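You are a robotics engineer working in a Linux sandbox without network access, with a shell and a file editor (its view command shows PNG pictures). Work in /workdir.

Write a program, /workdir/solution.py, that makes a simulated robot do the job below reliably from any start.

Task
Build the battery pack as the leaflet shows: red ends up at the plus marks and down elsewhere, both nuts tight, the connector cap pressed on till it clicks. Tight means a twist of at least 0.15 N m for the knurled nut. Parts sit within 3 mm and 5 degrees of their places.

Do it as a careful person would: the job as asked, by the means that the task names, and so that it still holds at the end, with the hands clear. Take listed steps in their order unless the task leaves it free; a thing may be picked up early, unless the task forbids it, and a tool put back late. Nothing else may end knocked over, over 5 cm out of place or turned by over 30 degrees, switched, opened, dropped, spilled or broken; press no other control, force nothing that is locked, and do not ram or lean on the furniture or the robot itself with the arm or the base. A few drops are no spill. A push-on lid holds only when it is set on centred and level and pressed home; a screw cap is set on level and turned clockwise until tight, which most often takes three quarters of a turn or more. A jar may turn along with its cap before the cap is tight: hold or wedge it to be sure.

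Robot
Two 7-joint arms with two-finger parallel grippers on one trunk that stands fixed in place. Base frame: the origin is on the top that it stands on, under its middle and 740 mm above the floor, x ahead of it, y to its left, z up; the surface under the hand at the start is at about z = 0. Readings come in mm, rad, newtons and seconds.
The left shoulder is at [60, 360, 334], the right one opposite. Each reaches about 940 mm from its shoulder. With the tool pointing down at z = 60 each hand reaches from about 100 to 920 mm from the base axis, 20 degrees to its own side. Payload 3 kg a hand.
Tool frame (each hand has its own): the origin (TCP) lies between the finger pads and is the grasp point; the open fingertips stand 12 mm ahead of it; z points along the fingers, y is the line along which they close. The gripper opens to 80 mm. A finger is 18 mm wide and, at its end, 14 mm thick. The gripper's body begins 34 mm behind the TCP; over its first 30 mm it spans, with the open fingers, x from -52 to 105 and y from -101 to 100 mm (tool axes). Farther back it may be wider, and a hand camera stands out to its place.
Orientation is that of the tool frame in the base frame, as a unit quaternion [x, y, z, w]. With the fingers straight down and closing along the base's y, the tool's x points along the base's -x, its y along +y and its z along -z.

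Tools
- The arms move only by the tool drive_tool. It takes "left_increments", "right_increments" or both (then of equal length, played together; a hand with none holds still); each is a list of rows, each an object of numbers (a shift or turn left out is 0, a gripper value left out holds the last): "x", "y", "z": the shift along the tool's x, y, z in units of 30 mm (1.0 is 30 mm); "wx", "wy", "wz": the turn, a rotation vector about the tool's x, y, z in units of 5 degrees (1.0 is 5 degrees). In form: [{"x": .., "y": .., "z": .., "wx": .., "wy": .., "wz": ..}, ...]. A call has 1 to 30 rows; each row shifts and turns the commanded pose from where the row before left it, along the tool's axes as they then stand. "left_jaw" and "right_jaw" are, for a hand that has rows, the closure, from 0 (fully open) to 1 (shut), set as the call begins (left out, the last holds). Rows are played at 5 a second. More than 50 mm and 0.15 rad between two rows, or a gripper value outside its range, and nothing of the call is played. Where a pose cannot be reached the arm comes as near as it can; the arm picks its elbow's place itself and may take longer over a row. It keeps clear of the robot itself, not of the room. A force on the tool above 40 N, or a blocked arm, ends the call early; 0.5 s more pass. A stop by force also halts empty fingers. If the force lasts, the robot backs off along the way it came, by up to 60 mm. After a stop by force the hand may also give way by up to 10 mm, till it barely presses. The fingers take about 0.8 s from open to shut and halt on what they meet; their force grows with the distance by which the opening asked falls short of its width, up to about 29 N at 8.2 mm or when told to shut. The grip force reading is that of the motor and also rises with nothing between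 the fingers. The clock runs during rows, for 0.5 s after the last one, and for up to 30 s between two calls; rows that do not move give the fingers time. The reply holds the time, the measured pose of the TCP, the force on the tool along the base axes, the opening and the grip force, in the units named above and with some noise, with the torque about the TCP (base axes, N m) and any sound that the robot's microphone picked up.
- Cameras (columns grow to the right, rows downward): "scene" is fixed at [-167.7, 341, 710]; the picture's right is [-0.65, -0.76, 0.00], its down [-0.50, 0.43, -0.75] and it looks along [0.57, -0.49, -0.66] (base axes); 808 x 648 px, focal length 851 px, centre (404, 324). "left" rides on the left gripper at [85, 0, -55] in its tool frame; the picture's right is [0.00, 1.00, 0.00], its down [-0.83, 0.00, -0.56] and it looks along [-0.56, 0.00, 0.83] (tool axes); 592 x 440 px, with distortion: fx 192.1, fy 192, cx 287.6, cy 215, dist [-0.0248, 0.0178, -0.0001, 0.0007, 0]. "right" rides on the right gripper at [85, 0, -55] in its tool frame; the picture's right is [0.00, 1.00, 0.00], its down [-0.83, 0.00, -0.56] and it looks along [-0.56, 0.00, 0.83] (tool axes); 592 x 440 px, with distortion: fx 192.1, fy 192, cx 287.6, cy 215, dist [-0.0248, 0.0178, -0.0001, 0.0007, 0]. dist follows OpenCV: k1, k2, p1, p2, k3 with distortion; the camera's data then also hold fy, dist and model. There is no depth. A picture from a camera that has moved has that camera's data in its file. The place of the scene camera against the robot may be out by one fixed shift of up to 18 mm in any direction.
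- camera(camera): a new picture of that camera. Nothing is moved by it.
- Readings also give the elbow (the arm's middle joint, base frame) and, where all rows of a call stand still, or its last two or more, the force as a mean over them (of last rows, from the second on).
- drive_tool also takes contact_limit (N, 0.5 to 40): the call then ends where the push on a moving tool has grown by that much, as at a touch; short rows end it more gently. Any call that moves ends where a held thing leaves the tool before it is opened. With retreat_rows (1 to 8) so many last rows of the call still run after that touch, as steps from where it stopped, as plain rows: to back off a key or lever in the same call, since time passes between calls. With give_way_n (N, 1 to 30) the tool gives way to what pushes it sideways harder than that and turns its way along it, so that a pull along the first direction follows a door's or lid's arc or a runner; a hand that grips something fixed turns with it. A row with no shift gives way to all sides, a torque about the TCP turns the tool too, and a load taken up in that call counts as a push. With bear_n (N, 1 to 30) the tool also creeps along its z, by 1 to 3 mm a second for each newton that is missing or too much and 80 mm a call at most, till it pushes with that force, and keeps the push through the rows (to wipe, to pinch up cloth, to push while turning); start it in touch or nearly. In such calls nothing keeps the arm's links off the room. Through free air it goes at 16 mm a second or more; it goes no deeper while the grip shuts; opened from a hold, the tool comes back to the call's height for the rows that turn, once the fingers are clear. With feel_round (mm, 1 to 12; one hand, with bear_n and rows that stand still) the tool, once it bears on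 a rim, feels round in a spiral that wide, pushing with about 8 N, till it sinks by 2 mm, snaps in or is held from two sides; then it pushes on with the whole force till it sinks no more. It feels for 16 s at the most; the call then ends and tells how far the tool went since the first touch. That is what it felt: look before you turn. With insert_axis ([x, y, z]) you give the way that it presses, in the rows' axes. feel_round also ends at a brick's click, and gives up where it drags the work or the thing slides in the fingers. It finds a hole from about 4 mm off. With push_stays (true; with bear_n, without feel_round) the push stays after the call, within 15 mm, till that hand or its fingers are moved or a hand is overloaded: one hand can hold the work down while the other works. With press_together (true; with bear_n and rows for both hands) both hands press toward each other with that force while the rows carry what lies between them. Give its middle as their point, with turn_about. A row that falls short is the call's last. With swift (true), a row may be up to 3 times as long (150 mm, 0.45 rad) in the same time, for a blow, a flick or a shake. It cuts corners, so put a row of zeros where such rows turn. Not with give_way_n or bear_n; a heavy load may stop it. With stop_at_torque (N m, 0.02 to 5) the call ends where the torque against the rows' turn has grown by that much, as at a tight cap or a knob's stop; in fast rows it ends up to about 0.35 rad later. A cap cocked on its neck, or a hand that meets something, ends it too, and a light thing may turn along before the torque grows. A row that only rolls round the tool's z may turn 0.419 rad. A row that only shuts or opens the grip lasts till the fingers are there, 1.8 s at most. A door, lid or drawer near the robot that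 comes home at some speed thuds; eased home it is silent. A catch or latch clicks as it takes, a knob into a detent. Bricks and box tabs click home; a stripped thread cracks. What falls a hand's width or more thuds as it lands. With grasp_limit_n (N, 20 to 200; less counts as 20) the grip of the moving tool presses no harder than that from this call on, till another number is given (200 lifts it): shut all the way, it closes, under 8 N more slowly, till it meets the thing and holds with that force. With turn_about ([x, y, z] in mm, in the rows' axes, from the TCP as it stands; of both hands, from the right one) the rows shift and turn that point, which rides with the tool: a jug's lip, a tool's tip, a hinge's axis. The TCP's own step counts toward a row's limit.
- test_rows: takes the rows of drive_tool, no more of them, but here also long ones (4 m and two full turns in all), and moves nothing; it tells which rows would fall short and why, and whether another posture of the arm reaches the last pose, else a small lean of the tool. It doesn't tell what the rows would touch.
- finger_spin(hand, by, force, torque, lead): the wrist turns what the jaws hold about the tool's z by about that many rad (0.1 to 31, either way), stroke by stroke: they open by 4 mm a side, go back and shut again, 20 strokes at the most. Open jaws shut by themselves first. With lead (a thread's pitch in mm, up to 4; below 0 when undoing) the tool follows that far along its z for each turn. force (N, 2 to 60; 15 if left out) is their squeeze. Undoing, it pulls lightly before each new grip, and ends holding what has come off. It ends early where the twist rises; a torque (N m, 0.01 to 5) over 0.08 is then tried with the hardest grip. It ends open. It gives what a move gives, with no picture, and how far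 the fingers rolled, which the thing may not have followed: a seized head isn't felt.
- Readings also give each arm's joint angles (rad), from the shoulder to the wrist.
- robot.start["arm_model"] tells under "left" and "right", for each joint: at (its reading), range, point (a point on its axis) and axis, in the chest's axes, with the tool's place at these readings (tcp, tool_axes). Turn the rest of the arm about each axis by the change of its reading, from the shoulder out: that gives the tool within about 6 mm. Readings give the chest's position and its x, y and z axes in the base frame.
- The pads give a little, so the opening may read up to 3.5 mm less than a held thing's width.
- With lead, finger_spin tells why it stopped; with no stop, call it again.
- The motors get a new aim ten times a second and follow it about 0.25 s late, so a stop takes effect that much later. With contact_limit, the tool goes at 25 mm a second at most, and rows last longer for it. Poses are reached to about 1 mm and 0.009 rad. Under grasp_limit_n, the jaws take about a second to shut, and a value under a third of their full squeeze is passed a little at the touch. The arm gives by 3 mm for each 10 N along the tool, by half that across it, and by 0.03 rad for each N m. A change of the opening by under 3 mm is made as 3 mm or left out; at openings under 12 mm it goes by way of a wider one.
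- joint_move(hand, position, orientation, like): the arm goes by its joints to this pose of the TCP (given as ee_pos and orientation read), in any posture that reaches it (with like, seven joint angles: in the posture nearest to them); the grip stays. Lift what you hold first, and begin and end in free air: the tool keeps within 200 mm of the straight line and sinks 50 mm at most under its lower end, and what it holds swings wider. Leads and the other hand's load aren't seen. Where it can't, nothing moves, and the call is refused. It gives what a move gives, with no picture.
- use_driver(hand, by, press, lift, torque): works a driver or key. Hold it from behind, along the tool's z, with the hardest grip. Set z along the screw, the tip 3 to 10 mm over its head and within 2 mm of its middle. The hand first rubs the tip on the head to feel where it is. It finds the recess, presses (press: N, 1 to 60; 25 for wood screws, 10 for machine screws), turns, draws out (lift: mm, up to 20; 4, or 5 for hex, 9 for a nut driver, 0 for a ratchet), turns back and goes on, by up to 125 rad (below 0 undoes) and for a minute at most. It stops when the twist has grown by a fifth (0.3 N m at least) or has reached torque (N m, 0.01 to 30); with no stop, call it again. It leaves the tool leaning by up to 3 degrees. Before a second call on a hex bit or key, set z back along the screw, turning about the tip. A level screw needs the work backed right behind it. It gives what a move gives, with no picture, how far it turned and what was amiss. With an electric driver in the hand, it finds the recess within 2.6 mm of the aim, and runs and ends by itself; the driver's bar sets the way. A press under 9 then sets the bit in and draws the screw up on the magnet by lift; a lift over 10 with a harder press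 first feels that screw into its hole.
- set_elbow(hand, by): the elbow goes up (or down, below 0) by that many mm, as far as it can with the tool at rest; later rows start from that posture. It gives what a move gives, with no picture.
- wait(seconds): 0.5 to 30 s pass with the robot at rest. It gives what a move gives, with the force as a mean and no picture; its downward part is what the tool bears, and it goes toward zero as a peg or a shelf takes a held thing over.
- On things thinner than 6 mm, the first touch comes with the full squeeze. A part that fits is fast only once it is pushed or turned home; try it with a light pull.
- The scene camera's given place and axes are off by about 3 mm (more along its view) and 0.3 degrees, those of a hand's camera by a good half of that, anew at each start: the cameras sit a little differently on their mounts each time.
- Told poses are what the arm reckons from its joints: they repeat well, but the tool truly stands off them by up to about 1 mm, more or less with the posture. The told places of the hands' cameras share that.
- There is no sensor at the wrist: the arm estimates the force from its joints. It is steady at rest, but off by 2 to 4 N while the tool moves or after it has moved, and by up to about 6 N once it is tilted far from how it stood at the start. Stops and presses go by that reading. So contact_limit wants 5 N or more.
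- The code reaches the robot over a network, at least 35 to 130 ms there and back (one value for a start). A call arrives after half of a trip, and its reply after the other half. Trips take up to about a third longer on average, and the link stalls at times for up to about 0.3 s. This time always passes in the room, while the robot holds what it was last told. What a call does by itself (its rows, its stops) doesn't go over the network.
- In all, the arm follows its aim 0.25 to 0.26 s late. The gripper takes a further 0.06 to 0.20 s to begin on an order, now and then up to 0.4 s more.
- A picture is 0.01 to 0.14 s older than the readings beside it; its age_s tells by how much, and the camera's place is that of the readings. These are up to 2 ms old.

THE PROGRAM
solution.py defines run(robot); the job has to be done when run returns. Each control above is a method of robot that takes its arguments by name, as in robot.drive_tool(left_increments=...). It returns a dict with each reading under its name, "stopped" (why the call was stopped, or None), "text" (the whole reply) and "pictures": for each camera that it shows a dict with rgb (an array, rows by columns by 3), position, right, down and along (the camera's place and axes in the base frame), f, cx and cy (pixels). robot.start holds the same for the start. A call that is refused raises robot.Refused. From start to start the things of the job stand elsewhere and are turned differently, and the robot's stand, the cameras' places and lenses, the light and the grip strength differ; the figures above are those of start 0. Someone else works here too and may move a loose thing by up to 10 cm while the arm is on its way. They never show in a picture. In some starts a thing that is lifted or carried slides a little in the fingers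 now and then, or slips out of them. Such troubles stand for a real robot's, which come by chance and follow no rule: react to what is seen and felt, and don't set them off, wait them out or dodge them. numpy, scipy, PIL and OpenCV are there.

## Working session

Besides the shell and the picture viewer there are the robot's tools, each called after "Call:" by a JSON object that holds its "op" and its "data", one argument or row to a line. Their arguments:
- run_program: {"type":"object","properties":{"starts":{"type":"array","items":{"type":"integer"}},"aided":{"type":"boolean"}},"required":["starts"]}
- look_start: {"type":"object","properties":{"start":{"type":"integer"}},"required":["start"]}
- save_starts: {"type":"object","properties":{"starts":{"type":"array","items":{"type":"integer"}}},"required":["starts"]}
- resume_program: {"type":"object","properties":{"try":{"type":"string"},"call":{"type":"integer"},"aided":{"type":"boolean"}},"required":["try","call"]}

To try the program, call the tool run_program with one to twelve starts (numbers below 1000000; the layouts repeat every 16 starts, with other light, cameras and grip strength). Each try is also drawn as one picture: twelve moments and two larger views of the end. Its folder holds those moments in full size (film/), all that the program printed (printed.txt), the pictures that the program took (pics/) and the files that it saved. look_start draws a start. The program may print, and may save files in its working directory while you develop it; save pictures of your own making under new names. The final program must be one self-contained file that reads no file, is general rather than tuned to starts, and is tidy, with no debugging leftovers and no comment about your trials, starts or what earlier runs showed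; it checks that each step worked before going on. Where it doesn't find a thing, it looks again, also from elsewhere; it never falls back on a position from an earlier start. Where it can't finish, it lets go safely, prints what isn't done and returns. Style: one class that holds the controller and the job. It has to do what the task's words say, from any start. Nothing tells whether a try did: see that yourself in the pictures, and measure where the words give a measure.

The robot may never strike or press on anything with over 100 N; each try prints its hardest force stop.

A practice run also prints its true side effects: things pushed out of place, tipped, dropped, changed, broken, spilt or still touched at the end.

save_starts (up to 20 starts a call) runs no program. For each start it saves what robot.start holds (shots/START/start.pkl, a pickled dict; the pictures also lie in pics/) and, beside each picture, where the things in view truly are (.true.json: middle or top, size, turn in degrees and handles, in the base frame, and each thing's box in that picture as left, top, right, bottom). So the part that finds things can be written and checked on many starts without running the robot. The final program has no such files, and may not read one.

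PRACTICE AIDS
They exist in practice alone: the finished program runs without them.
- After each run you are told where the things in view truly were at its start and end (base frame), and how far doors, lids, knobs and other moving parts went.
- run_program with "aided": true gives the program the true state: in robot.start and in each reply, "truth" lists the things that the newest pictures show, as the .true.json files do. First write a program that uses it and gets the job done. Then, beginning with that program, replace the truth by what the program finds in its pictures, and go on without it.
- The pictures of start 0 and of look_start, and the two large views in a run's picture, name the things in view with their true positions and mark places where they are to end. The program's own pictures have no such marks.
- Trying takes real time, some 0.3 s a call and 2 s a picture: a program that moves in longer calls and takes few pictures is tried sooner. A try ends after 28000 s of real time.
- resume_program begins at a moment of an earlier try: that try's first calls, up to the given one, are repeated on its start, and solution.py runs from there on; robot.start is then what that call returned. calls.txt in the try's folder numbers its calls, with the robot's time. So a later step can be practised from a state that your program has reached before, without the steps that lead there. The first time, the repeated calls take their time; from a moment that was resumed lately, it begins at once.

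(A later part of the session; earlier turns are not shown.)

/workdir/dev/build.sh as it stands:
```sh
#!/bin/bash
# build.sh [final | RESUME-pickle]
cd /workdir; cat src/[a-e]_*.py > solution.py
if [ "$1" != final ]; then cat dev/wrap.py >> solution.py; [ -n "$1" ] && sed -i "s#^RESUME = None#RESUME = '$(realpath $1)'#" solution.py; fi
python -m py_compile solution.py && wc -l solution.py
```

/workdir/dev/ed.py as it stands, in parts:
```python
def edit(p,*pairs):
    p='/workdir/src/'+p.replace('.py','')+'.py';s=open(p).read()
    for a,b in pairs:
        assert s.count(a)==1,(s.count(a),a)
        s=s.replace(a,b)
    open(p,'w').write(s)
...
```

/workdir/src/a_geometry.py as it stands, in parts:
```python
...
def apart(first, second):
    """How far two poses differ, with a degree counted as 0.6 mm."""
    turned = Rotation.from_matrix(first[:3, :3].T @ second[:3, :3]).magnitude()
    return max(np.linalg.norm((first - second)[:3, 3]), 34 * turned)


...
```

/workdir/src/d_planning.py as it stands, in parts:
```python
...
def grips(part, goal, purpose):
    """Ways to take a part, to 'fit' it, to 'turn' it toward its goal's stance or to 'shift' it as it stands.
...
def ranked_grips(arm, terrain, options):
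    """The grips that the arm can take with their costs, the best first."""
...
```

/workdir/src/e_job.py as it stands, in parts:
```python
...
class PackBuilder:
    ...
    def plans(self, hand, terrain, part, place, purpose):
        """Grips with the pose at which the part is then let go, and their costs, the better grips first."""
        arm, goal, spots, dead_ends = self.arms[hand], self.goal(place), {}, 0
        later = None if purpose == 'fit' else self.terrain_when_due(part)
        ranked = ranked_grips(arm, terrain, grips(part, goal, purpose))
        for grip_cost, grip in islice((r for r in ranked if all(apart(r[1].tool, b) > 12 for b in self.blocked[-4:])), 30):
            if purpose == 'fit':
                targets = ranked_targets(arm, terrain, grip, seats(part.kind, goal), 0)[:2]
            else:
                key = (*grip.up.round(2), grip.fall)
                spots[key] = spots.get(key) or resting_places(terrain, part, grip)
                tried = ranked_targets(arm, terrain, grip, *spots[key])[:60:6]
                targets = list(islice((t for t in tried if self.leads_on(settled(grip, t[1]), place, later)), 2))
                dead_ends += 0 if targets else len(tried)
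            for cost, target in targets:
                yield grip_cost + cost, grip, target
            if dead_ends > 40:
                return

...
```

```bash
cd /workdir; cat dev/ed.py; awk 'length>120 {print FILENAME": "FNR": "length}' src/*.py; cat src/c_finding.py
```

```text
def edit(p,*pairs):
    p='/workdir/src/'+p.replace('.py','')+'.py';s=open(p).read()
    for a,b in pairs:
        assert s.count(a)==1,(s.count(a),a)
        s=s.replace(a,b)
    open(p,'w').write(s)
def method(p,name,new,indent='    '):
    import re
    p='/workdir/src/'+p.replace('.py','')+'.py';s=open(p).read()
    m=re.search(r'^%sdef %s\(.*?(?=^%s(def |# -)|^\S|\Z)'%(indent,name,indent) if indent else r'^def %s\(.*?(?=^[^\s)]|\Z)'%name,s,re.S|re.M)
    if not indent:
        a=re.search(r'^def %s\('%name,s,re.M).start();m2=re.search(r'^[^\s]',s[a+4:],re.M|re.S);m2=re.search(r'\n(?=[^\s])',s[a:]);b=a+m2.end() if m2 else len(s)
    else: a,b=m.span()
    old=s[a:b];tail=old[len(old.rstrip('\n')):]
    open(p,'w').write(s[:a]+(new.strip('\n')+tail if new else '')+s[b:])
src/e_job.py: 329: 123


# ---------------------------------------------------------------- finding things

AREA = np.array([(40., -640.), (720., 560.)])
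VOXEL = 3.
POSTS = ((60, 360, 96), (60, -360, 96), (0, 0, 60))  # the robot's own columns and mast: x, y and radius
KINDS = {'cell': (GREEN, 8), 'bridge': (ORANGE, 2), 'sleeve': (RED, 2), 'cap': (YELLOW, 1),
         'collar': (GREY, 1), 'cover': (GREY, 1), 'nut': (GREY, 2)}  # main colour and number
# The part's own axes that can point up.
STANCES = {'cell': ((0, 0, 1), (0, 0, -1), (1, 0, 0)), 'sleeve': ((0, 0, 1), (1, 0, 0)),
           'nut': ((0, 0, 1), (0, 0, -1), (1, 0, 0)), 'cap': ((0, 0, 1), (0, 1, 0)),
           'bridge': ((0, 0, 1),), 'collar': ((0, 0, 1), (0, 0, -1)), 'cover': ((0, 0, 1),)}


def ground(step):
    """Points of the table's plane over the working area, as rows (x) by columns (y)."""
    x, y = np.meshgrid(*(np.arange(*ends, step) for ends in AREA.T), indexing='ij')
    return np.stack([x, y, 0 * x], -1)


def colour_at(view, points):
    return look_up(view.colours, project(view, points), HIDDEN)


def share_of(views, height, colours):
    """For each spot of a level plane, the share of the views that see it in one of the colours."""
    spots = ground(2)
    seen = np.array([colour_at(view, spots.reshape(-1, 3) + height * UP) for view in views])
    share = np.isin(seen, colours).sum(0) / np.maximum((seen != HIDDEN).sum(0), 1)
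    return share.reshape(spots.shape[:2]).astype(np.float32)


def best_oblong(share, half, rim, yaws):
    """Where an oblong is best filled, with its rim (-x, +x, -y, +y) left empty: the score and a level pose."""
    size = int(np.hypot(*half) + max(rim)) // 2
    offsets = 2 * lattice(*[range(-size, size + 1)] * 2, (0,))
    best = (-np.inf, None)
    for yaw in yaws:
        x, y, _ = (offsets @ turn('z', yaw)).T
        inner = (np.abs(x) <= half[0]) & (np.abs(y) <= half[1])
        outer = ((x > -half[0] - rim[0]) & (x < half[0] + rim[1])
                 & (y > -half[1] - rim[2]) & (y < half[1] + rim[3]) & ~inner)
        kernel = (inner / inner.sum() - outer / outer.sum()).reshape(2 * size + 1, -1).astype(np.float32)
        _, fill, _, (column, row) = cv2.minMaxLoc(cv2.filter2D(share, -1, kernel, borderType=cv2.BORDER_CONSTANT))
        if fill > best[0]:
            best = (fill, pose((*(AREA[0] + (2 * row, 2 * column)), 0), turn('z', yaw)))
    return best


def find_base(views):
    """The pack's base, which stands in the middle of the mat with its connector toward one end."""
    share = share_of(views, MAT_TOP, [MAT])
    yaws = range(0, 180, 6)
    for around in (np.arange(-4, 4.1, .5), ()):
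        fill, middle = best_oblong(share, (275, 125), (12,) * 4, yaws)
        yaws = np.degrees(np.arctan2(middle[1, 0], middle[0, 0])) + np.array(around)
    if fill < .4:
        return None
    ends = [thing_at('base', shifted(middle, BASE_TOP * UP) @ pose(axes=turn('z', yaw))) for yaw in (0, 180)]
    plug = SHAPES['base'].solids[1].skin
    return max(ends, key=lambda base: sum((colour_at(view, carry(base.pose, plug)) == YELLOW).sum() for view in views))


def find_leaflet(views, base):
    """The leaflet, by its lower edge beyond the mat."""
    share = share_of(views, 4, [GREY, GREEN, RED, ORANGE, YELLOW])
    share[ground(2)[..., 0] < base.pose[0, 3] + 120] = 0
    fill, strip = best_oblong(share, (210, 8), (14, 14, 12, 0), np.arange(-102, -77, 1.5))
    if fill < .4:
        return None
    return fit(thing_at('leaflet', strip @ pose((0, -11, 0), turn('x', 60))), views, RESTING, fine=(4, 3, 2, 2))


def mat_under(base):
    return thing_at('mat', shifted(base.pose, (MAT_TOP - base.pose[2, 3]) * UP))


def inside(thing, points, margin):
    local = carry(np.linalg.inv(thing.pose), points)
    return np.any([(local @ s.planes[:, :3].T - s.planes[:, 3]).max(-1) < margin
                   for s in SHAPES[thing.kind].solids], axis=0)


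def floor_at(mat, points, margin=0):
    """The height of the mat or the table under the points."""
    local = np.abs(carry(np.linalg.inv(mat.pose), points)[..., :2])
    return MAT_TOP * (local < SHAPES['mat'].corners.max(0)[:2] + margin).all(-1)


def clearance(part, mat):
    """How far the part's lowest corner is over the floor."""
    corners = carry(part.pose, SHAPES[part.kind].corners)
    return (corners[:, 2] - floor_at(mat, corners, -3)).min()


def depth_in(leaflet, points, margin):
    """How far the points lie behind the leaflet's face, and inside its sides and a margin to them."""
    local = carry(np.linalg.inv(leaflet.pose), points)
    return np.minimum(-local[..., 2], 210 + margin - np.abs(local[..., 0]))


def outline_of(view, things):
    """The pixels that the things cover."""
    covered = np.zeros_like(view.colours)
    for thing in things:
        for solid in SHAPES[thing.kind].solids:
            corners = carry(thing.pose, solid.corners)
            paint(view, covered, (corners[:, None] + corners).reshape(-1, 3) / 2, 1, 5)
    return covered > 0


def carve(views, mat, leaflet, known):
    """Voxels that few views see through to the floor or the leaflet, with the number of views for each colour.

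    What the views show of the known things speaks neither for nor against a voxel.
    """
    spots = ground(VOXEL).reshape(-1, 3)
    spots[:, 2] = floor_at(mat, spots)
    points = (spots + (np.arange(3, 90, VOXEL)[:, None, None] * UP)).reshape(-1, 3).astype(np.float32)
    votes = np.zeros((len(points), 8), np.uint8)
    for view in views:
        colours, sheet, pixels = view.colours.copy(), outline_of(view, [leaflet]), project(view, points)
        colours[sheet & (colours == GREY)] = WOOD
        colours[outline_of(view, known) & (colours > WOOD)] = HIDDEN
        behind = look_up(sheet, pixels, False) & ((points - leaflet.pose[:3, 3]) @ leaflet.pose[:3, 2] < 0)
        votes[np.arange(len(points)), np.where(behind, HIDDEN, look_up(colours, pixels, HIDDEN))] += 1
        keep = votes[:, MAT] + votes[:, WOOD] <= 2
        points, votes = points[keep], votes[keep]
    keep = votes[:, GREY:HIDDEN].sum(1) >= np.maximum(2, 3 * (votes[:, MAT] + votes[:, WOOD]))
    keep &= depth_in(leaflet, points, 4) < -4
    for x, y, _ in POSTS:
        keep &= np.hypot(points[:, 0] - x, points[:, 1] - y) > 125
    return points[keep].astype(float), votes[keep]


def lumps(points, density):
    """A label for each voxel by the connected lump that it is in; 0 where it has too few neighbours."""
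    index = np.rint((points - points.min(0)) / VOXEL).astype(int)
    grid = np.zeros(index.max(0) + 1, np.float32)
    grid[tuple(index.T)] = 1
    return ndimage.label(ndimage.uniform_filter(grid, 3, mode='constant') > density)[0][tuple(index.T)]


def clusters(points, kind):
    """Clouds of voxels of about a part's size, the most fitting first."""
    if not len(points):
        return []
    volume = sum(np.prod(np.ptp(s.corners, axis=0)) for s in SHAPES[kind].solids) / VOXEL ** 3
    labels = lumps(points, .45)
    clouds = []
    for label in np.flatnonzero(np.bincount(labels) > .15 * volume):
        cloud = points[labels == label]
        while label and .15 * volume < len(cloud) < 8 * volume:
            core = cloud[np.argmin(np.linalg.norm(cloud - cloud.mean(0), axis=1))]
            near = np.linalg.norm(cloud - core, axis=1) < 1.3 * SHAPES[kind].radius
            clouds.append(cloud[near])
            cloud = cloud[~near]
    return sorted((c for c in clouds if len(c) > .15 * volume), key=lambda c: abs(np.log(len(c) / volume)))


def standing(kind, up, yaw, spot):
    """The pose of a part that rests on the spot with one of its own axes up."""
    axes = turn('z', yaw) @ swing(up, UP)
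    return pose(spot - UP * (SHAPES[kind].corners @ axes[2]).min(), axes)


def score(thing):
    return thing.edges * (.3 + .7 * thing.colour)


def best_views(views, point, count):
    """The views that show the point from nearest and most steeply."""
    def remoteness(view):
        ray = view.pose[:3, 3] - point
        return np.linalg.norm(ray) / max(unit(ray)[2], .01) ** 2
    return sorted((view for view in views if colour_at(view, point) != HIDDEN), key=remoteness)[:count]


def refit(thing, views, freedom, others, reach=2):
    """The best of several fits that start around the thing's pose."""
    starts = [np.zeros(3), *(reach * sign * axis for axis in thing.pose[:3, :3].T for sign in (-1, 1))]
    fits = [fit(thing_at(thing.kind, shifted(thing.pose, start * (freedom[:3] > 1))), views, freedom, others,
                fine=(5, 4, 3, 2, 2, 1.5)) for start in starts]
    return max(fits, key=score)


def identify(kind, middle, views, mat, others):
    """The pose of a part near a point that fits the views best: a resting one unless a tumbled one is much better.

    The first of the other things is the leaflet, whose drawings are no parts.
    """
    def roughly(start, freedom):
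        if kind == 'nut':  # it mirrors its surroundings, so its colour is no guide
            return fit(swept(thing_at(kind, start), views[:4], others, 9), views[:4], freedom, others, fine=(4, 3, 2))
        return fit(thing_at(kind, start), views[:4], freedom, others, coarse=COARSE, fine=(3, 2))

    yaws = {'cell': range(0, 360, 45), 'nut': range(0, 360, 24), 'bridge': (0, 30, 60)}.get(kind, range(0, 180, 45))
    poses = [standing(kind, up, yaw, middle * [1, 1, 0] + level * UP)
             for level in {float(floor_at(mat, middle, margin)) for margin in (-6, 6)} for up in STANCES[kind]
             for yaw in (yaws if kind not in ROUND or not up[2] else (0,))]
    found = []
    for freedom, merit in ((RESTING, 1), (TUMBLED, .85)):
        rough = sorted((roughly(start, freedom) for start in poses), key=score)
        for guess in rough[-2:]:
            part = fit(guess, views, freedom, others)
            if guess is rough[-1] and kind != 'nut':
                part = refit(part, views, freedom, others, SHAPES[kind].radius / 6)
            part.resting = freedom is RESTING
            height, corners = clearance(part, mat), carry(part.pose, SHAPES[kind].corners)
            borne = any(inside(other, corners, 3).any() for other in others[1:])
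            strayed = max(0, np.linalg.norm(part.pose[:3, 3] - middle) - SHAPES[kind].radius)
            strayed += max(0, depth_in(others[0], corners, -40).max() - 3)
            afloat = min(height - 22, 1.5 if borne else np.inf)
            part.edges *= np.exp(-(max(0, -1.5 - height, afloat) + strayed) / 4)
            part.pose = shifted(part.pose, max(0, -height) * UP)
            found.append((merit * score(part), part))
        poses = ([pose(middle, guess.pose[:3, :3]) for guess in rough[-3:]]
                 + [pose(middle, rough[-1].pose[:3, :3] @ turn(axis, lean)) for axis in 'xy' for lean in (-25, 25)])
    best = max(found, key=lambda pair: pair[0])[1]
    if kind == 'bridge' and not best.resting:  # upside down it shows the same plate, but no knob
        flipped = fit(thing_at(kind, best.pose @ pose((0, 0, -10.9), turn('x', 180))), views, TUMBLED, others)
        flipped.resting = False
        if score(flipped) > 1.25 * score(best) and clearance(flipped, mat) > -2:
            return flipped
    return best


def find_plates(kinds, views, mat, others, margin):
    """The collar and the cover, among the grey oblongs of their size."""
    height = MAT_TOP + 11
    share = share_of(views, height, [GREY])
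    share[floor_at(mat, ground(2), margin) == 0] = 0
    for thing in others:
        if thing.kind == 'leaflet':
            share[depth_in(thing, ground(2) + height * UP, 5) > -15] = 0
        else:
            share[inside(thing, ground(2) + height * UP, 3)] = 0
    found = []
    for _ in range(len(kinds) + 2):
        fill, spot = best_oblong(share, (70, 26), (8,) * 4, range(0, 180, 4))
        if fill < .25:
            break
        share[inside(thing_at('cover', spot), ground(2), 3)] = 0
        seen = best_views(views, spot[:3, 3] + height * UP, 5)
        for (kind, up), raised, yaw in product([(k, up) for k in kinds for up in STANCES[k]], (0, 8), (-2, 0, 2)):
            start = spot @ standing(kind, up, yaw, (floor_at(mat, spot[:3, 3]) + raised) * UP)
            for freedom, merit in ((spread((5, 5, .05), (.02, .02, 5)), 1), (spread((5, 5, 5), (5, 5, 5)), .8)):
                part = fit(thing_at(kind, start), seen, freedom, others, fine=(4, 3, 2, 2, 1.5))
                part.resting = merit == 1
                found.append((merit * score(part), part))
    parts = []
    for merit, part in sorted(found, key=lambda pair: -pair[0]):
        if merit > .3 and all(p.kind != part.kind and not inside(p, part.pose[:3, 3], 10) for p in parts):
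            parts.append(part)
    return parts


def find_parts(views, mat, leaflet, known, wanted, margin):
    """Parts other than the known things on the mat or within a margin of it, no more of a kind than are wanted."""
    points, votes = carve(views, mat, leaflet, known)
    colour = GREY + (votes[:, GREY:HIDDEN] * [1, 1.5, 1.5, 1.5, 1.5]).argmax(1)
    colour[floor_at(mat, points, margin) == 0] = HIDDEN
    parts = []
    for kind, (own_colour, _) in KINDS.items():
        if kind == PLATES[0] and any(wanted[k] for k in PLATES):
            parts += find_plates([k for k in PLATES if wanted[k]], views, mat, [leaflet, *known, *parts], margin)
        if not wanted[kind] or any(part.kind == kind for part in parts):
            continue
        others, free = [leaflet, *known, *parts], points[colour == own_colour]
        for thing in others[1:]:
            free = free[~inside(thing, free, 6)]
        found = [identify(kind, cloud.mean(0), best_views(views, cloud.mean(0), 7), mat, others)
                 for cloud in clusters(free, kind)[:2 if kind in PLATES else wanted[kind] + 4]]
        found = sorted((p for p in found if score(p) > (.35 if kind in PLATES else .25)), key=score, reverse=True)
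        parts += [p for i, p in enumerate(found)
                  if not any(inside(q, p.pose[:3, 3], 3) for q in found[:i] + others)][:wanted[kind]]
    return parts


def find_clutter(views, mat, leaflet, known):
    """Points of whatever else stands on the mat and the table."""
    points, votes = carve(views, mat, leaflet, [leaflet, *known])
    points = points[(votes[:, GREY:HIDDEN].sum(1) >= 4) | (floor_at(mat, points, 110) == 0)]
    for thing in known:
        points = points[~inside(thing, points, 4)]
    points = points[points[:, 2] - floor_at(mat, points, 6) > 7]
    if not len(points):
        return points
    labels = lumps(points, 0)
    return points[np.isin(labels, labels[points[:, 2] - floor_at(mat, points) < 13])]


def near_place(expected, views, others):
    """The best fit of a part that sits in its place, or higher up and askew."""
    def from_start(start):
        guess = swept(thing_at(expected.kind, start), views, others, 24 if expected.kind == 'nut' else 11)
        return fit(guess, views, TUMBLED, others, fine=(5, 4, 3, 2, 2, 1.5))

    travel = HOLDS[expected.kind].travel
    leans = [(0, 0), (15, 0), (-15, 0), (0, 10), (0, -10)]
    fits = [from_start(pose(expected.pose[:3, 3] + rise * UP, expected.pose[:3, :3] @ turn('xy', lean)))
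            for rise in np.arange(0, min(travel, 34) + 8, 7) for lean in (leans if rise else leans[:1])]
    return max(fits, key=lambda part: score(part) * (part.pose[2, 3] > expected.pose[2, 3] - 2))


def leaning_cover(base, seat, views):
    """The fitted cover if the views show that the pack has tipped over one of its long lower edges, or else None."""
    fits = []
    for lean in (0, -6, 6, -12, 12):
        edge = np.array([0, -26 * np.sign(lean), -26])
        start = thing_at('cover', base.pose @ pose(edge, turn('x', lean)) @ pose(-edge) @ seat)
        fits.append(fit(swept(start, views, (), 6 * bool(lean)), views, TUMBLED, fine=(5, 4, 3, 2, 2, 1.5)))
    cover = max(fits, key=score)
    leans = cover.pose[2, 2] < np.cos(np.radians(4)) and np.linalg.norm((cover.pose - base.pose @ seat)[:3, 3]) > 4
    return cover if leans and score(cover) > .3 else None


def vanished(view, part, others):
    """Whether the view shows bare floor, from nearby, where a part should be."""
    points = carry(part.pose, np.vstack([solid.skin for solid in SHAPES[part.kind].solids]))
    found = colour_at(view, points)[in_sight(view.pose[:3, 3], points, [part, *others])]
    return np.linalg.norm((view.pose - part.pose)[:3, 3]) < 330 and (found <= WOOD).sum() > .85 * len(found) + 2


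def in_fingers(part, view, tool, others):
    """A held part as the view shows it. One view tells little about distance, so that stays unless it has slid."""
    axes, ray = tool[:3, :3], unit((part.pose - view.pose)[:3, 3])
    sight = np.c_[np.cross(axes[:, 1], ray), axes[:, 1], ray]
    lean = (3 if part.kind in PLATES else .02,) * 3
    firm = fit(part, [view], spread((3, 1, .02), lean), others, sight)
    starts = [thing_at(part.kind, shifted(part.pose, axes @ by)) for by in lattice((-3, 0, 3), (0,), (-3, 0, 3, 6))]
    slid = max((fit(start, [view], spread((3, 1, 3), lean), others, axes) for start in starts), key=score)
    plain = abs((slid.pose - part.pose)[:3, 3] @ sight[:, 0]) > 1.2 and score(slid) > 1.25 * score(firm) + .02
    return slid if plain else firm


def cap_turned_to_opening(cap, views, others):
    """The cap with its own -z on the long face that shows the opening, or on the one that it stands on.

    A closed face is evenly lit, an open one is not. None if that can't be told from the views.
    """
    spots = lattice(np.linspace(-5.5, 5.5, 7), np.linspace(-8.5, 8.5, 9), (-7.2,))
    trend = np.c_[spots[:, :2], np.ones(len(spots))]
    faces = []
    for quarter in range(4):
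        turned = cap.pose @ pose(axes=turn('y', 90 * quarter))
        points, uneven = carry(turned, spots), []
        for view in views:
            ray = view.pose[:3, 3] - turned[:3, 3]
            if (-turned[:3, 2] @ ray > .002 * ray @ ray + 20 and (colour_at(view, points) != HIDDEN).all()
                    and in_sight(view.pose[:3, 3], points, others).all()):
                light = np.log(ndimage.map_coordinates(view.image[..., 1], project(view, points).T[::-1], order=1) + 9)
                uneven.append((light - trend @ np.linalg.lstsq(trend, light)[0]).std())
        faces.append((np.mean(uneven) if uneven else None, turned))
    shown = sorted((face for face in faces if face[0] is not None), key=lambda face: face[0])
    unseen = [turned for uneven, turned in faces if uneven is None]
    if shown and shown[-1][0] > .11:
        return shown[-1][1]
    return unseen[0] if len(unseen) == 1 else None


def plus_columns(base, views):
    """Which of the four columns of wells have a red plus mark on the base's side; None if that isn't plain."""
    redness = []
    for x in np.unique(WELLS[:, 0]):
        shares = [0]
        for side, view in product((-1, 1), views):
            points = carry(base.pose, lattice(x + np.arange(-4, 5), (26 * side,), np.arange(-13, -5)))
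            ray = view.pose[:3, 3] - points.mean(0)
            if side * base.pose[:3, 1] @ unit(ray) > .35 and np.linalg.norm(ray) < 300:
                shares.append(np.isin(colour_at(view, points), SHADES[RED]).mean())
        redness.append(np.mean(shares))
    low, high = np.sort(redness)[1:3]
    return np.array(redness) >= high if high > 2 * low + .02 else None
```

```bash
cd /workdir; cat src/d_planning.py
```

```text
# ---------------------------------------------------------------- the arms

def arm_model(start, hand):
    model = start['arm_model'][hand]
    chest = np.array(start['chest position'])
    low, high = np.array(model['range']).T
    return SimpleNamespace(at=np.array(model['at']), low=low, high=high, axes=np.array(model['axis']),
                           points=model['point'] + chest, side=-np.sign(model['axis'][0][2]),
                           tool=pose(model['tcp'] + chest, np.array(model['tool_axes']).T))


def forward(arm, joints):
    """For rows of joint angles: the tool's poses, and a point on and the direction of each joint's axis."""
    frame = np.tile(np.eye(4), (len(joints), 1, 1))
    points, axes = [], []
    for angles, axis, point in zip((joints - arm.at).T, arm.axes, arm.points):
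        points.append(frame[:, :3, :3] @ point + frame[:, :3, 3])
        axes.append(frame[:, :3, :3] @ axis)
        step = np.tile(np.eye(4), (len(joints), 1, 1))
        step[:, :3, :3] = Rotation.from_rotvec(angles[:, None] * unit(axis)).as_matrix()
        step[:, :3, 3] = point - step[:, :3, :3] @ point
        frame = frame @ step
    return frame @ arm.tool, np.stack(points, 1), np.stack(axes, 1)


def heading(tools):
    """How far the tool is turned about the vertical from DOWN, its lean aside."""
    return np.arctan2(-tools[..., 1, 0] - tools[..., 0, 1], tools[..., 1, 1] - tools[..., 0, 0])


def bearing(arm, tools):
    """The direction of the wrist as seen from the shoulder."""
    wrist = tools[..., :3, 3] - 200 * tools[..., :3, 2] - arm.points[0]
    return np.arctan2(wrist[..., 1], wrist[..., 0])


def wrapped(angle, middle=0):
    return (angle - middle + np.pi) % (2 * np.pi) + middle - np.pi


def inverse(arm, tools):
    """Joint angles for each pose with the elbow up, whether they reach it, and where elbow and wrist then are."""
    joints = np.tile([0, .2, 0, 2.2, 0, .8, 0], (len(tools), 1))
    joints[:, 0] = -arm.side * bearing(arm, tools)
    joints[:, 6] = wrapped(arm.side * (heading(tools) - bearing(arm, tools)), (arm.low[6] + arm.high[6]) / 2)
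    low, high = arm.low + .08, arm.high - .08
    ease = np.tile([1, 1, .4, 1, 1, 1, 1], (len(tools), 1))
    for _ in range(18):
        reached, points, axes = forward(arm, joints)
        error = np.c_[(tools - reached)[:, :3, 3] / 300,
                      Rotation.from_matrix(tools[:, :3, :3] @ reached[:, :3, :3].mT).as_rotvec()]
        rates = np.concatenate([np.cross(axes, reached[:, None, :3, 3] - points) / 300, axes], 2)
        weights = ease * np.where((joints <= low) | (joints >= high), .1, 1)
        rates *= weights[..., None]
        step = weights * (rates @ np.linalg.solve(rates.mT @ rates + 5e-4 * np.eye(6), error[..., None]))[..., 0]
        joints = np.clip(joints + step / np.maximum(1, 2 * np.abs(step).max(1, keepdims=True)), low, high)
    return joints, np.linalg.norm(error, axis=1) < .003, points[:, 3], points[:, 5]


# ---------------------------------------------------------------- room for the hand

MARGINS = (1, 3, 6, 11)
CRAMPED = np.array([np.inf, 4, 1.5, .5, 0])  # the cost of a pose by how many of the margins it keeps
WRIST_POINTS = np.array([(58, 0, -25), (-58, 0, -25), (0, 58, -25), (0, -58, -25), (0, 0, -65)])


def grid_index(points):
    index = np.clip(points[..., :2] - AREA[0] + .5, 0, AREA[1] - AREA[0] - 1).astype(int)
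    return index[..., 0], index[..., 1]


def relief(mat, things, clutter):
    """Maps of the height of the floor and of what stands on it, the latter also grown by each of the margins."""
    spots = ground(1)
    heights = np.zeros(spots.shape[:2], np.float32)
    np.maximum.at(heights, grid_index(clutter), clutter[:, 2] + np.where(clutter[:, 2] > 80, 80, 1))
    heights = cv2.dilate(heights, np.ones((3, 3)))
    floor = np.zeros_like(heights)
    for thing in (mat, thing_at('holders', mat.pose), *things):
        back = np.linalg.inv(thing.pose)
        for solid in SHAPES[thing.kind].solids:
            window = tuple(slice(i.min(), i.max() + 1) for i in grid_index(carry(thing.pose, solid.corners)))
            enter, leave = crossing(solid.planes, carry(back, spots[window] + 999 * UP), -back[:3, 2])
            layer = floor if thing is mat else heights
            layer[window] = np.maximum(layer[window], (999 - enter) * (enter < leave))
    rods = [(x, y, 4, BASE_TOP + 63.5) for x, y, _ in carry(mat.pose, np.c_[RODS, (0, 0)])]
    for x, y, radius, top in rods + [(*post, 999) for post in POSTS]:
        disc = cv2.circle(np.zeros_like(heights), (round(y - AREA[0, 1]), round(x - AREA[0, 0])), radius, top, -1)
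        heights = np.maximum(heights, disc)
    grown = [cv2.dilate(heights, cv2.getStructuringElement(cv2.MORPH_ELLIPSE, (2 * m + 1,) * 2)) for m in MARGINS]
    floor = cv2.dilate(floor, np.ones((3, 3))) + .7
    return SimpleNamespace(floor=floor, heights=heights, grown=[
        np.maximum(floor, (layer + .6 * (margin - 1)) * (layer > 0)) for layer, margin in zip(grown, MARGINS)])


def room(terrain, points):
    """For each set of points, how many of the margins it keeps."""
    index = grid_index(points)
    return sum((points[..., 2] > layer[index]).all(-1) for layer in terrain.grown)


def hand_points(tools, width, load=np.zeros((0, 3))):
    """Points on the hand and its load at each pose; those of the hand's body are set a little low, for safety."""
    points = np.vstack([HAND_POINTS, finger_points(width, -1), finger_points(width, 1), load])
    points = points @ tools[:, :3, :3].mT + tools[:, None, :3, 3]
    points[:, :len(HAND_POINTS), 2] -= np.minimum(2.5, np.linalg.norm(HAND_POINTS[:, :2], axis=1) / 12)
    return points


def effort(arm, terrain, tools, width):
    """How cramped the hand and how strained the arm would be at each pose; infinite where it can't be."""
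    cost = CRAMPED[room(terrain, hand_points(tools, width))]
    free = np.isfinite(cost)
    if free.any():
        joints, reached, elbow, wrist = inverse(arm, tools[free])
        to_limit = np.minimum(joints - arm.low, arm.high - joints)
        to_mast = np.linalg.norm(np.linspace(elbow, wrist, 6)[..., :2], axis=-1).min(0)
        strain = 6 * np.maximum(0, .4 - to_limit).sum(1) + .5 * np.abs(joints[:, 2]) + np.maximum(0, 170 - to_mast) / 15
        cost[free] += np.where(reached, strain + CRAMPED[room(terrain, wrist[:, None] + WRIST_POINTS)], np.inf)
    return cost


def cheapest(costs, count=None):
    order = np.argsort(costs)[:count]
    return order[np.isfinite(costs[order])]


# ---------------------------------------------------------------- paths

def between(start, end, turning, count):
    """Poses from after the start to the end, turning about the vertical by the given angle on the way."""
    ends = Rotation.from_matrix([start[:3, :3], turn('z', -np.degrees(turning)) @ end[:3, :3]])
    lean = (ends[0].inv() * ends[1]).as_rotvec()
    return [pose(start[:3, 3] + share * (end - start)[:3, 3],
                 turn('z', share * np.degrees(turning)) @ (ends[0] * Rotation.from_rotvec(share * lean)).as_matrix())
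            for share in np.arange(1, count + 1) / count]


def subdivided(path, shift, angle):
    """The path with more poses put in, so that no step shifts or turns by more than is given."""
    poses = [path[0]]
    for start, end in zip(path, path[1:]):
        turned = Rotation.from_matrix(start[:3, :3].T @ end[:3, :3]).magnitude()
        count = int(max(np.linalg.norm((end - start)[:3, 3]) / shift, turned / angle) + .999)
        poses += between(start, end, 0, count)
    return poses


def rows_along(path):
    """The increments of drive_tool that lead from the path's first pose through the others."""
    rows = []
    for start, end in zip(path, path[1:]):
        step = np.linalg.inv(start) @ end
        values = np.r_[step[:3, 3] / 30, Rotation.from_matrix(step[:3, :3]).as_rotvec(degrees=True) / 5]
        rows.append(dict(zip(('x', 'y', 'z', 'wx', 'wy', 'wz'), values.tolist())))
    return rows


def routes(arm, terrain, start, roll, end, width, load, hub):
    """Paths that rise, cross over everything and sink to the end: straight, then by way of the hub.

    The wrist's roll at the start tells which way round the hand has to turn.
    """
    end_roll = inverse(arm, end[None])[0][0, 6]
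    turning = wrapped(heading(end) - heading(start),
                      arm.side * (end_roll - roll) + bearing(arm, end) - bearing(arm, start))
    midway = pose(hub, turn('z', np.degrees(heading(start) + turning / 2)) @ DOWN)
    for stops, turns in (([start, end], [1]), ([start, midway, end], [.5, .5]),
                         ([start, pose(hub, start[:3, :3]), pose(hub, end[:3, :3]), end], [0, 1, 0])):
        for clear in (122, 160):
            def raised(tool):
                return shifted(tool, UP * max(0, clear - hand_points(tool[None], width, load)[0, :, 2].min()))
            path = [raised(start)]
            for first, second, share in zip(stops, stops[1:], turns):
                count = 1 + int(abs(share * turning))
                path += map(raised, between(raised(first), raised(second), share * turning, count))
            if room(terrain, hand_points(np.array(subdivided(path, 20, .15)), width, load)).min() >= 2:
                yield [*path, end]
                break


def viewpoints(point, distances, tilts):
    """Poses of the tool that point at a point from all round, and the yaw and the distance of each."""
    table = lattice(range(-180, 180, 15), tilts, distances)
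    axes = turn('zy', table[:, :2]) @ DOWN
    return (np.array([pose(point - distance * a[:, 2], a) for a, distance in zip(axes, table[:, 2])]),
            table[:, 0], table[:, 2])


# ---------------------------------------------------------------- grips

def holding(along, travel, tilts=(0,), aslant=(0,), short=0, drop=0):
    """How a kind of part is handled.

    along, aslant: how far up its axis the TCP goes to fit it and to turn it.
    travel: how far it sinks after it meets the pack. tilts: of the tool, at which it can be fitted.
    short: by how many degrees a turn may fall short. drop: how far over its seat it is let go.
    """
    return SimpleNamespace(along=along, travel=travel, tilts=tilts, aslant=aslant, short=short, drop=drop)


HOLDS = {'cell': holding(34.5, 10, aslant=(26, 14, 2), drop=11),
         'sleeve': holding(16.5, 63, aslant=(12,), short=8),
         'collar': holding(3.5, 34),
         'bridge': holding(11.5, 5, tilts=(0, -15, 15), short=25),
         'cover': holding(3, 14),
         'nut': holding(7, 4, short=15, drop=4.5),
         'cap': holding(7.5, 7, tilts=(30, 35, 40, 45), short=15)}
SPINS = {'bridge': range(0, 360, 90), 'collar': (0, 180), 'cover': (0, 180), 'cap': (0, 180)}
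GAPE, RELEASE = 12, 7  # how much wider than a part the jaws open to take it and to let it go
HOVER = 22
FINGERTIPS = lattice((-9, 9), (0,), (12,))


def spins_of(kind):
    return SPINS.get(kind, range(0, 360, 15))


def lifted(local, up, bottom):
    """The tool's pose in a part's frame, moved along up until the fingertips are clear of the level bottom."""
    return shifted(local, up * max(0, bottom + 1.3 - (carry(local, FINGERTIPS) @ up).min()))


def headroom(local, corners, up):
    """How high over the floor a part's corners have to stay for the hand to clear it, in steps of 15 mm."""
    return 15 * np.ceil(max(0, (corners @ up).min() - (carry(local, HAND_POINTS) @ up).min() + 9) / 15)


def hover_over(tool):
    """The pose from which the tool comes down to a grip: as nearly over it as keeps the part between the fingers."""
    return shifted(tool, HOVER * unit(UP - tool[2, 1] * tool[:3, 1]))


def grip_frames(part, goal, purpose):
    """Frames within the part whose z is to point up next: in the goal's stance, or as it stands for a shift."""
    for flip in (0, 180) if part.kind == 'sleeve' and purpose != 'shift' else (180 * (goal[2, 2] < 0),):
        axes = turn('x', flip)
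        up = part.pose[2, :3] @ axes
        if part.kind in ROUND:
            axes = axes @ turn('z', np.degrees(np.arctan2(up[1], up[0])))
            up = part.pose[2, :3] @ axes
        if purpose == 'shift':
            axes = axes @ swing(UP, np.sign(up) * (np.abs(up) == np.abs(up).max()))
        yield pose(axes=axes)


def grip_points(part, purpose, corners, across, over):
    """Where in its grip frame the TCP may go on a part, and a cost for each. The hand leans toward across."""
    hold, length = HOLDS[part.kind], np.ptp(corners @ across)
    if over and part.kind in FLAT:
        return [((length / 2 - 11) * across - 5 * UP, 0)]
    if purpose == 'turn' and part.kind not in FLAT:
        return [(height * (-1 if over else 1) * UP, rank) for rank, height in enumerate(hold.aslant)]
    height = hold.along if purpose == 'fit' or part.kind == 'bridge' else max(0, corners[:, 2].max() - 6)
    offsets = (0,) if length < 50 else (0, -18, 18) if purpose == 'fit' else np.linspace(-1, 1, 5) * (length / 2 - 11)
    return [(height * UP + offset * across, abs(offset) / 15) for offset in offsets]


def grips(part, goal, purpose):
    """Ways to take a part, to 'fit' it, to 'turn' it toward its goal's stance or to 'shift' it as it stands.

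    Each has the tool's pose, the part's pose in the tool, the part's own directions that are up when it is let go
    and once it has settled, how far over the floor it is let go, its width, the jaws' opening and a cost.
    """
    kind, hold, fitting = part.kind, HOLDS[part.kind], purpose == 'fit'
    found = []
    for frame in grip_frames(part, goal, purpose):
        placed = part.pose @ frame
        up_now = placed[2, :3]
        corners = carry(np.linalg.inv(frame), SHAPES[kind].corners)
        over = purpose == 'turn' and up_now[2] < -.5
        topple = over and kind in FLAT  # a flat part is stood up till it falls over; any other takes two turns
        by_knob = kind == 'bridge' and frame[2, 2] > .5 and not over
        gripped = SHAPES[kind].solids[1].corners if by_knob else corners
        shorts = (45, 60, 72) if topple else {0, hold.short * (purpose == 'turn')}
        spins = spins_of(kind) if fitting or (abs(frame[2, 2]) > .5 and kind != 'cap') else range(0, 360, 90)
        askew = len(spins) == 4 and (purpose == 'shift' or (by_knob and not fitting))
        for spin, tilt, short in product(spins, hold.tilts if fitting else range(-150, 151, 5), shorts):
            axes = turn('zy', (spin, tilt)) @ DOWN
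            across, closing = turn('z', spin).T[:2] * [[-1 if tilt < 0 else 1], [1]]
            stance = across if over and not topple else UP
            up = Rotation.from_rotvec(short * np.sign(tilt) * closing, degrees=True).apply(stance)
            slants = np.degrees(np.arccos(np.clip(-axes[:, 2] @ np.c_[up_now, up], -1, 1)))
            width = np.ptp(gripped @ closing)
            if slants.max() > 63 or abs(closing @ up_now) > (.2 if kind in ROUND else .55) or width > 66:
                continue
            for (point, cost), skew, back in product(grip_points(part, purpose, corners, across, over),
                                                     range(-40, 41, 8) if askew and tilt % 15 == 0 else (0,),
                                                     (0,) if fitting or part.resting else (0, 4, 8)):
                local = pose(point - back * axes[:, 2], axes)
                if by_knob:
                    local = lifted(local, UP, SHAPES[kind].solids[0].high + 1.5)
                elif not (fitting and kind == 'cover' and placed[2, 3] > MAT_TOP + 7):  # on its stand
                    for direction in (up_now, up):
                        local = lifted(local, direction, (corners @ direction).min())
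                span = np.ptp(gripped @ turn('z', skew) @ closing)
                fall = headroom(local, corners, up) if topple else 0
                cost += (slants ** 2).sum() / 1500 + (abs(skew) + (fall / 3 if topple else short)) / 8
                cost += back / 4 + 5 * abs(closing @ up_now)
                found += [SimpleNamespace(kind=kind, tool=placed @ pose(axes=turn('z', skew)) @ local, width=width,
                                          held=np.linalg.inv(frame @ local), up=frame[:3, :3] @ up,
                                          stance=frame[:3, :3] @ stance, fall=fall, opening=round(span + gape),
                                          cost=cost + 2.5 * (gape < GAPE))
                          for gape in (GAPE, GAPE / 2) if span + gape <= 80]
    return found


def settled(grip, place):
    """A part that has been let go at a place, once it has tipped over its lowest corner and come to rest."""
    pivot = min(carry(place, SHAPES[grip.kind].corners), key=lambda corner: corner[2])
    tipping = pose(pivot - grip.fall * UP, swing(place[:3, :3] @ grip.stance, UP))
    return thing_at(grip.kind, tipping @ shifted(place, -pivot))


def ranked_grips(arm, terrain, options):
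    """The grips that the arm can take with their costs, the best first."""
    costs = np.array([grip.cost for grip in options])
    openings = np.array([grip.opening for grip in options])
    for opening in set(openings):
        tools = np.array([grip.tool for grip in options])[openings == opening]
        costs[openings == opening] += effort(arm, terrain, tools, opening)
    return [(costs[index], options[index]) for index in cheapest(costs)]


def seats(kind, goal):
    """The poses that count as the goal, as high over it as the part is let go."""
    flips = (0, 180) if kind == 'sleeve' else (0,)
    return np.array([shifted(goal, HOLDS[kind].drop * UP) @ pose(axes=turn('zx', (spin, flip)))
                     for spin in spins_of(kind) for flip in flips])


def resting_places(terrain, part, grip):
    """Poses on level, roomy ground at which a part can be let go from the grip, and a cost for each."""
    def distance_from(mask):
        return cv2.distanceTransform((~mask).astype(np.uint8), cv2.DIST_L2, 3)

    on_mat = terrain.floor > MAT_TOP
    spots = ground(20).reshape(-1, 3)
    spots[:, 2] = MAT_TOP * on_mat[grid_index(spots)]
    places = np.array([standing(part.kind, grip.up, yaw, grip.fall * UP) for yaw in range(0, 360, 15)])
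    places = np.repeat(places[None], len(spots), 0)
    places[..., :3, 3] += spots[:, None]
    places = places.reshape(-1, 4, 4)
    corners = SHAPES[part.kind].corners
    outline = lattice(*(np.linspace(low, high, 2 + int((high - low) / 15))
                        for low, high in zip(corners.min(0), corners.max(0))))
    outline = np.vstack([outline, carry(np.linalg.inv(places[0]) @ settled(grip, places[0]).pose, outline)])
    under = grid_index(outline @ places[:, :3, :3].mT + places[:, None, :3, 3])
    middle = grid_index(places[:, :3, 3])
    to_mat, to_table = distance_from(on_mat), distance_from(~on_mat)
    to_things = distance_from(terrain.heights > 0)[under].min(1)
    moved = np.linalg.norm((places - part.pose)[:, :2, 3], axis=1)
    costs = (np.maximum(0, 115 - distance_from(terrain.heights > 48)[middle]) / 20
             + np.maximum(0, 40 - to_things) / 8 + moved / 150 + to_mat[middle] / 40
             + np.maximum(0, 240 - places[:, 0, 3]) / 20)
    level = (to_table[under].min(1) > 8) | (to_mat[under].min(1) > 28)
    best = cheapest(np.where(level & (to_things > 12) & (moved > 15) & (to_mat[middle] < 110), costs, np.inf), 900)
    return places[best], costs[best]


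def ranked_targets(arm, terrain, grip, places, costs):
    """The places at which the arm can let go of a part that it holds by the grip, with their costs, the best first."""
    tools = places @ np.linalg.inv(grip.held)
    turning = np.abs(wrapped(heading(tools) - heading(grip.tool)))
    costs = costs + turning / 3 + effort(arm, terrain, tools, grip.width + RELEASE)
    return [(costs[index], places[index]) for index in cheapest(costs)]
```

```bash
cd /workdir/dev; python - <<'E'
from ed import *
edit('e_job',("""        ranked = ranked_grips(arm, terrain, grips(part, goal, purpose))
        for grip_cost, grip in islice((r for r in ranked if all(apart(r[1].tool, b) > 12 for b in self.blocked[-4:])), 30):
""","""        untried = (ranked for ranked in ranked_grips(arm, terrain, grips(part, goal, purpose))
                   if all(apart(ranked[1].tool, tool) > 12 for tool in self.blocked[-4:]))
        for grip_cost, grip in islice(untried, 30):
"""))
edit('d_planning',("""        strain = 6 * np.maximum(0, .4 - to_limit).sum(1) + .5 * np.abs(joints[:, 2]) + np.maximum(0, 170 - to_mast) / 15
""","""        strain = 6 * np.maximum(0, .4 - to_limit).sum(1) + np.abs(joints[:, 2]) / 2 + np.maximum(0, 170 - to_mast) / 15
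"""))
E
cd ..; awk 'length>120 {print FILENAME": "FNR": "length}' src/*.py; dev/build.sh
```

```text
2021 solution.py
```

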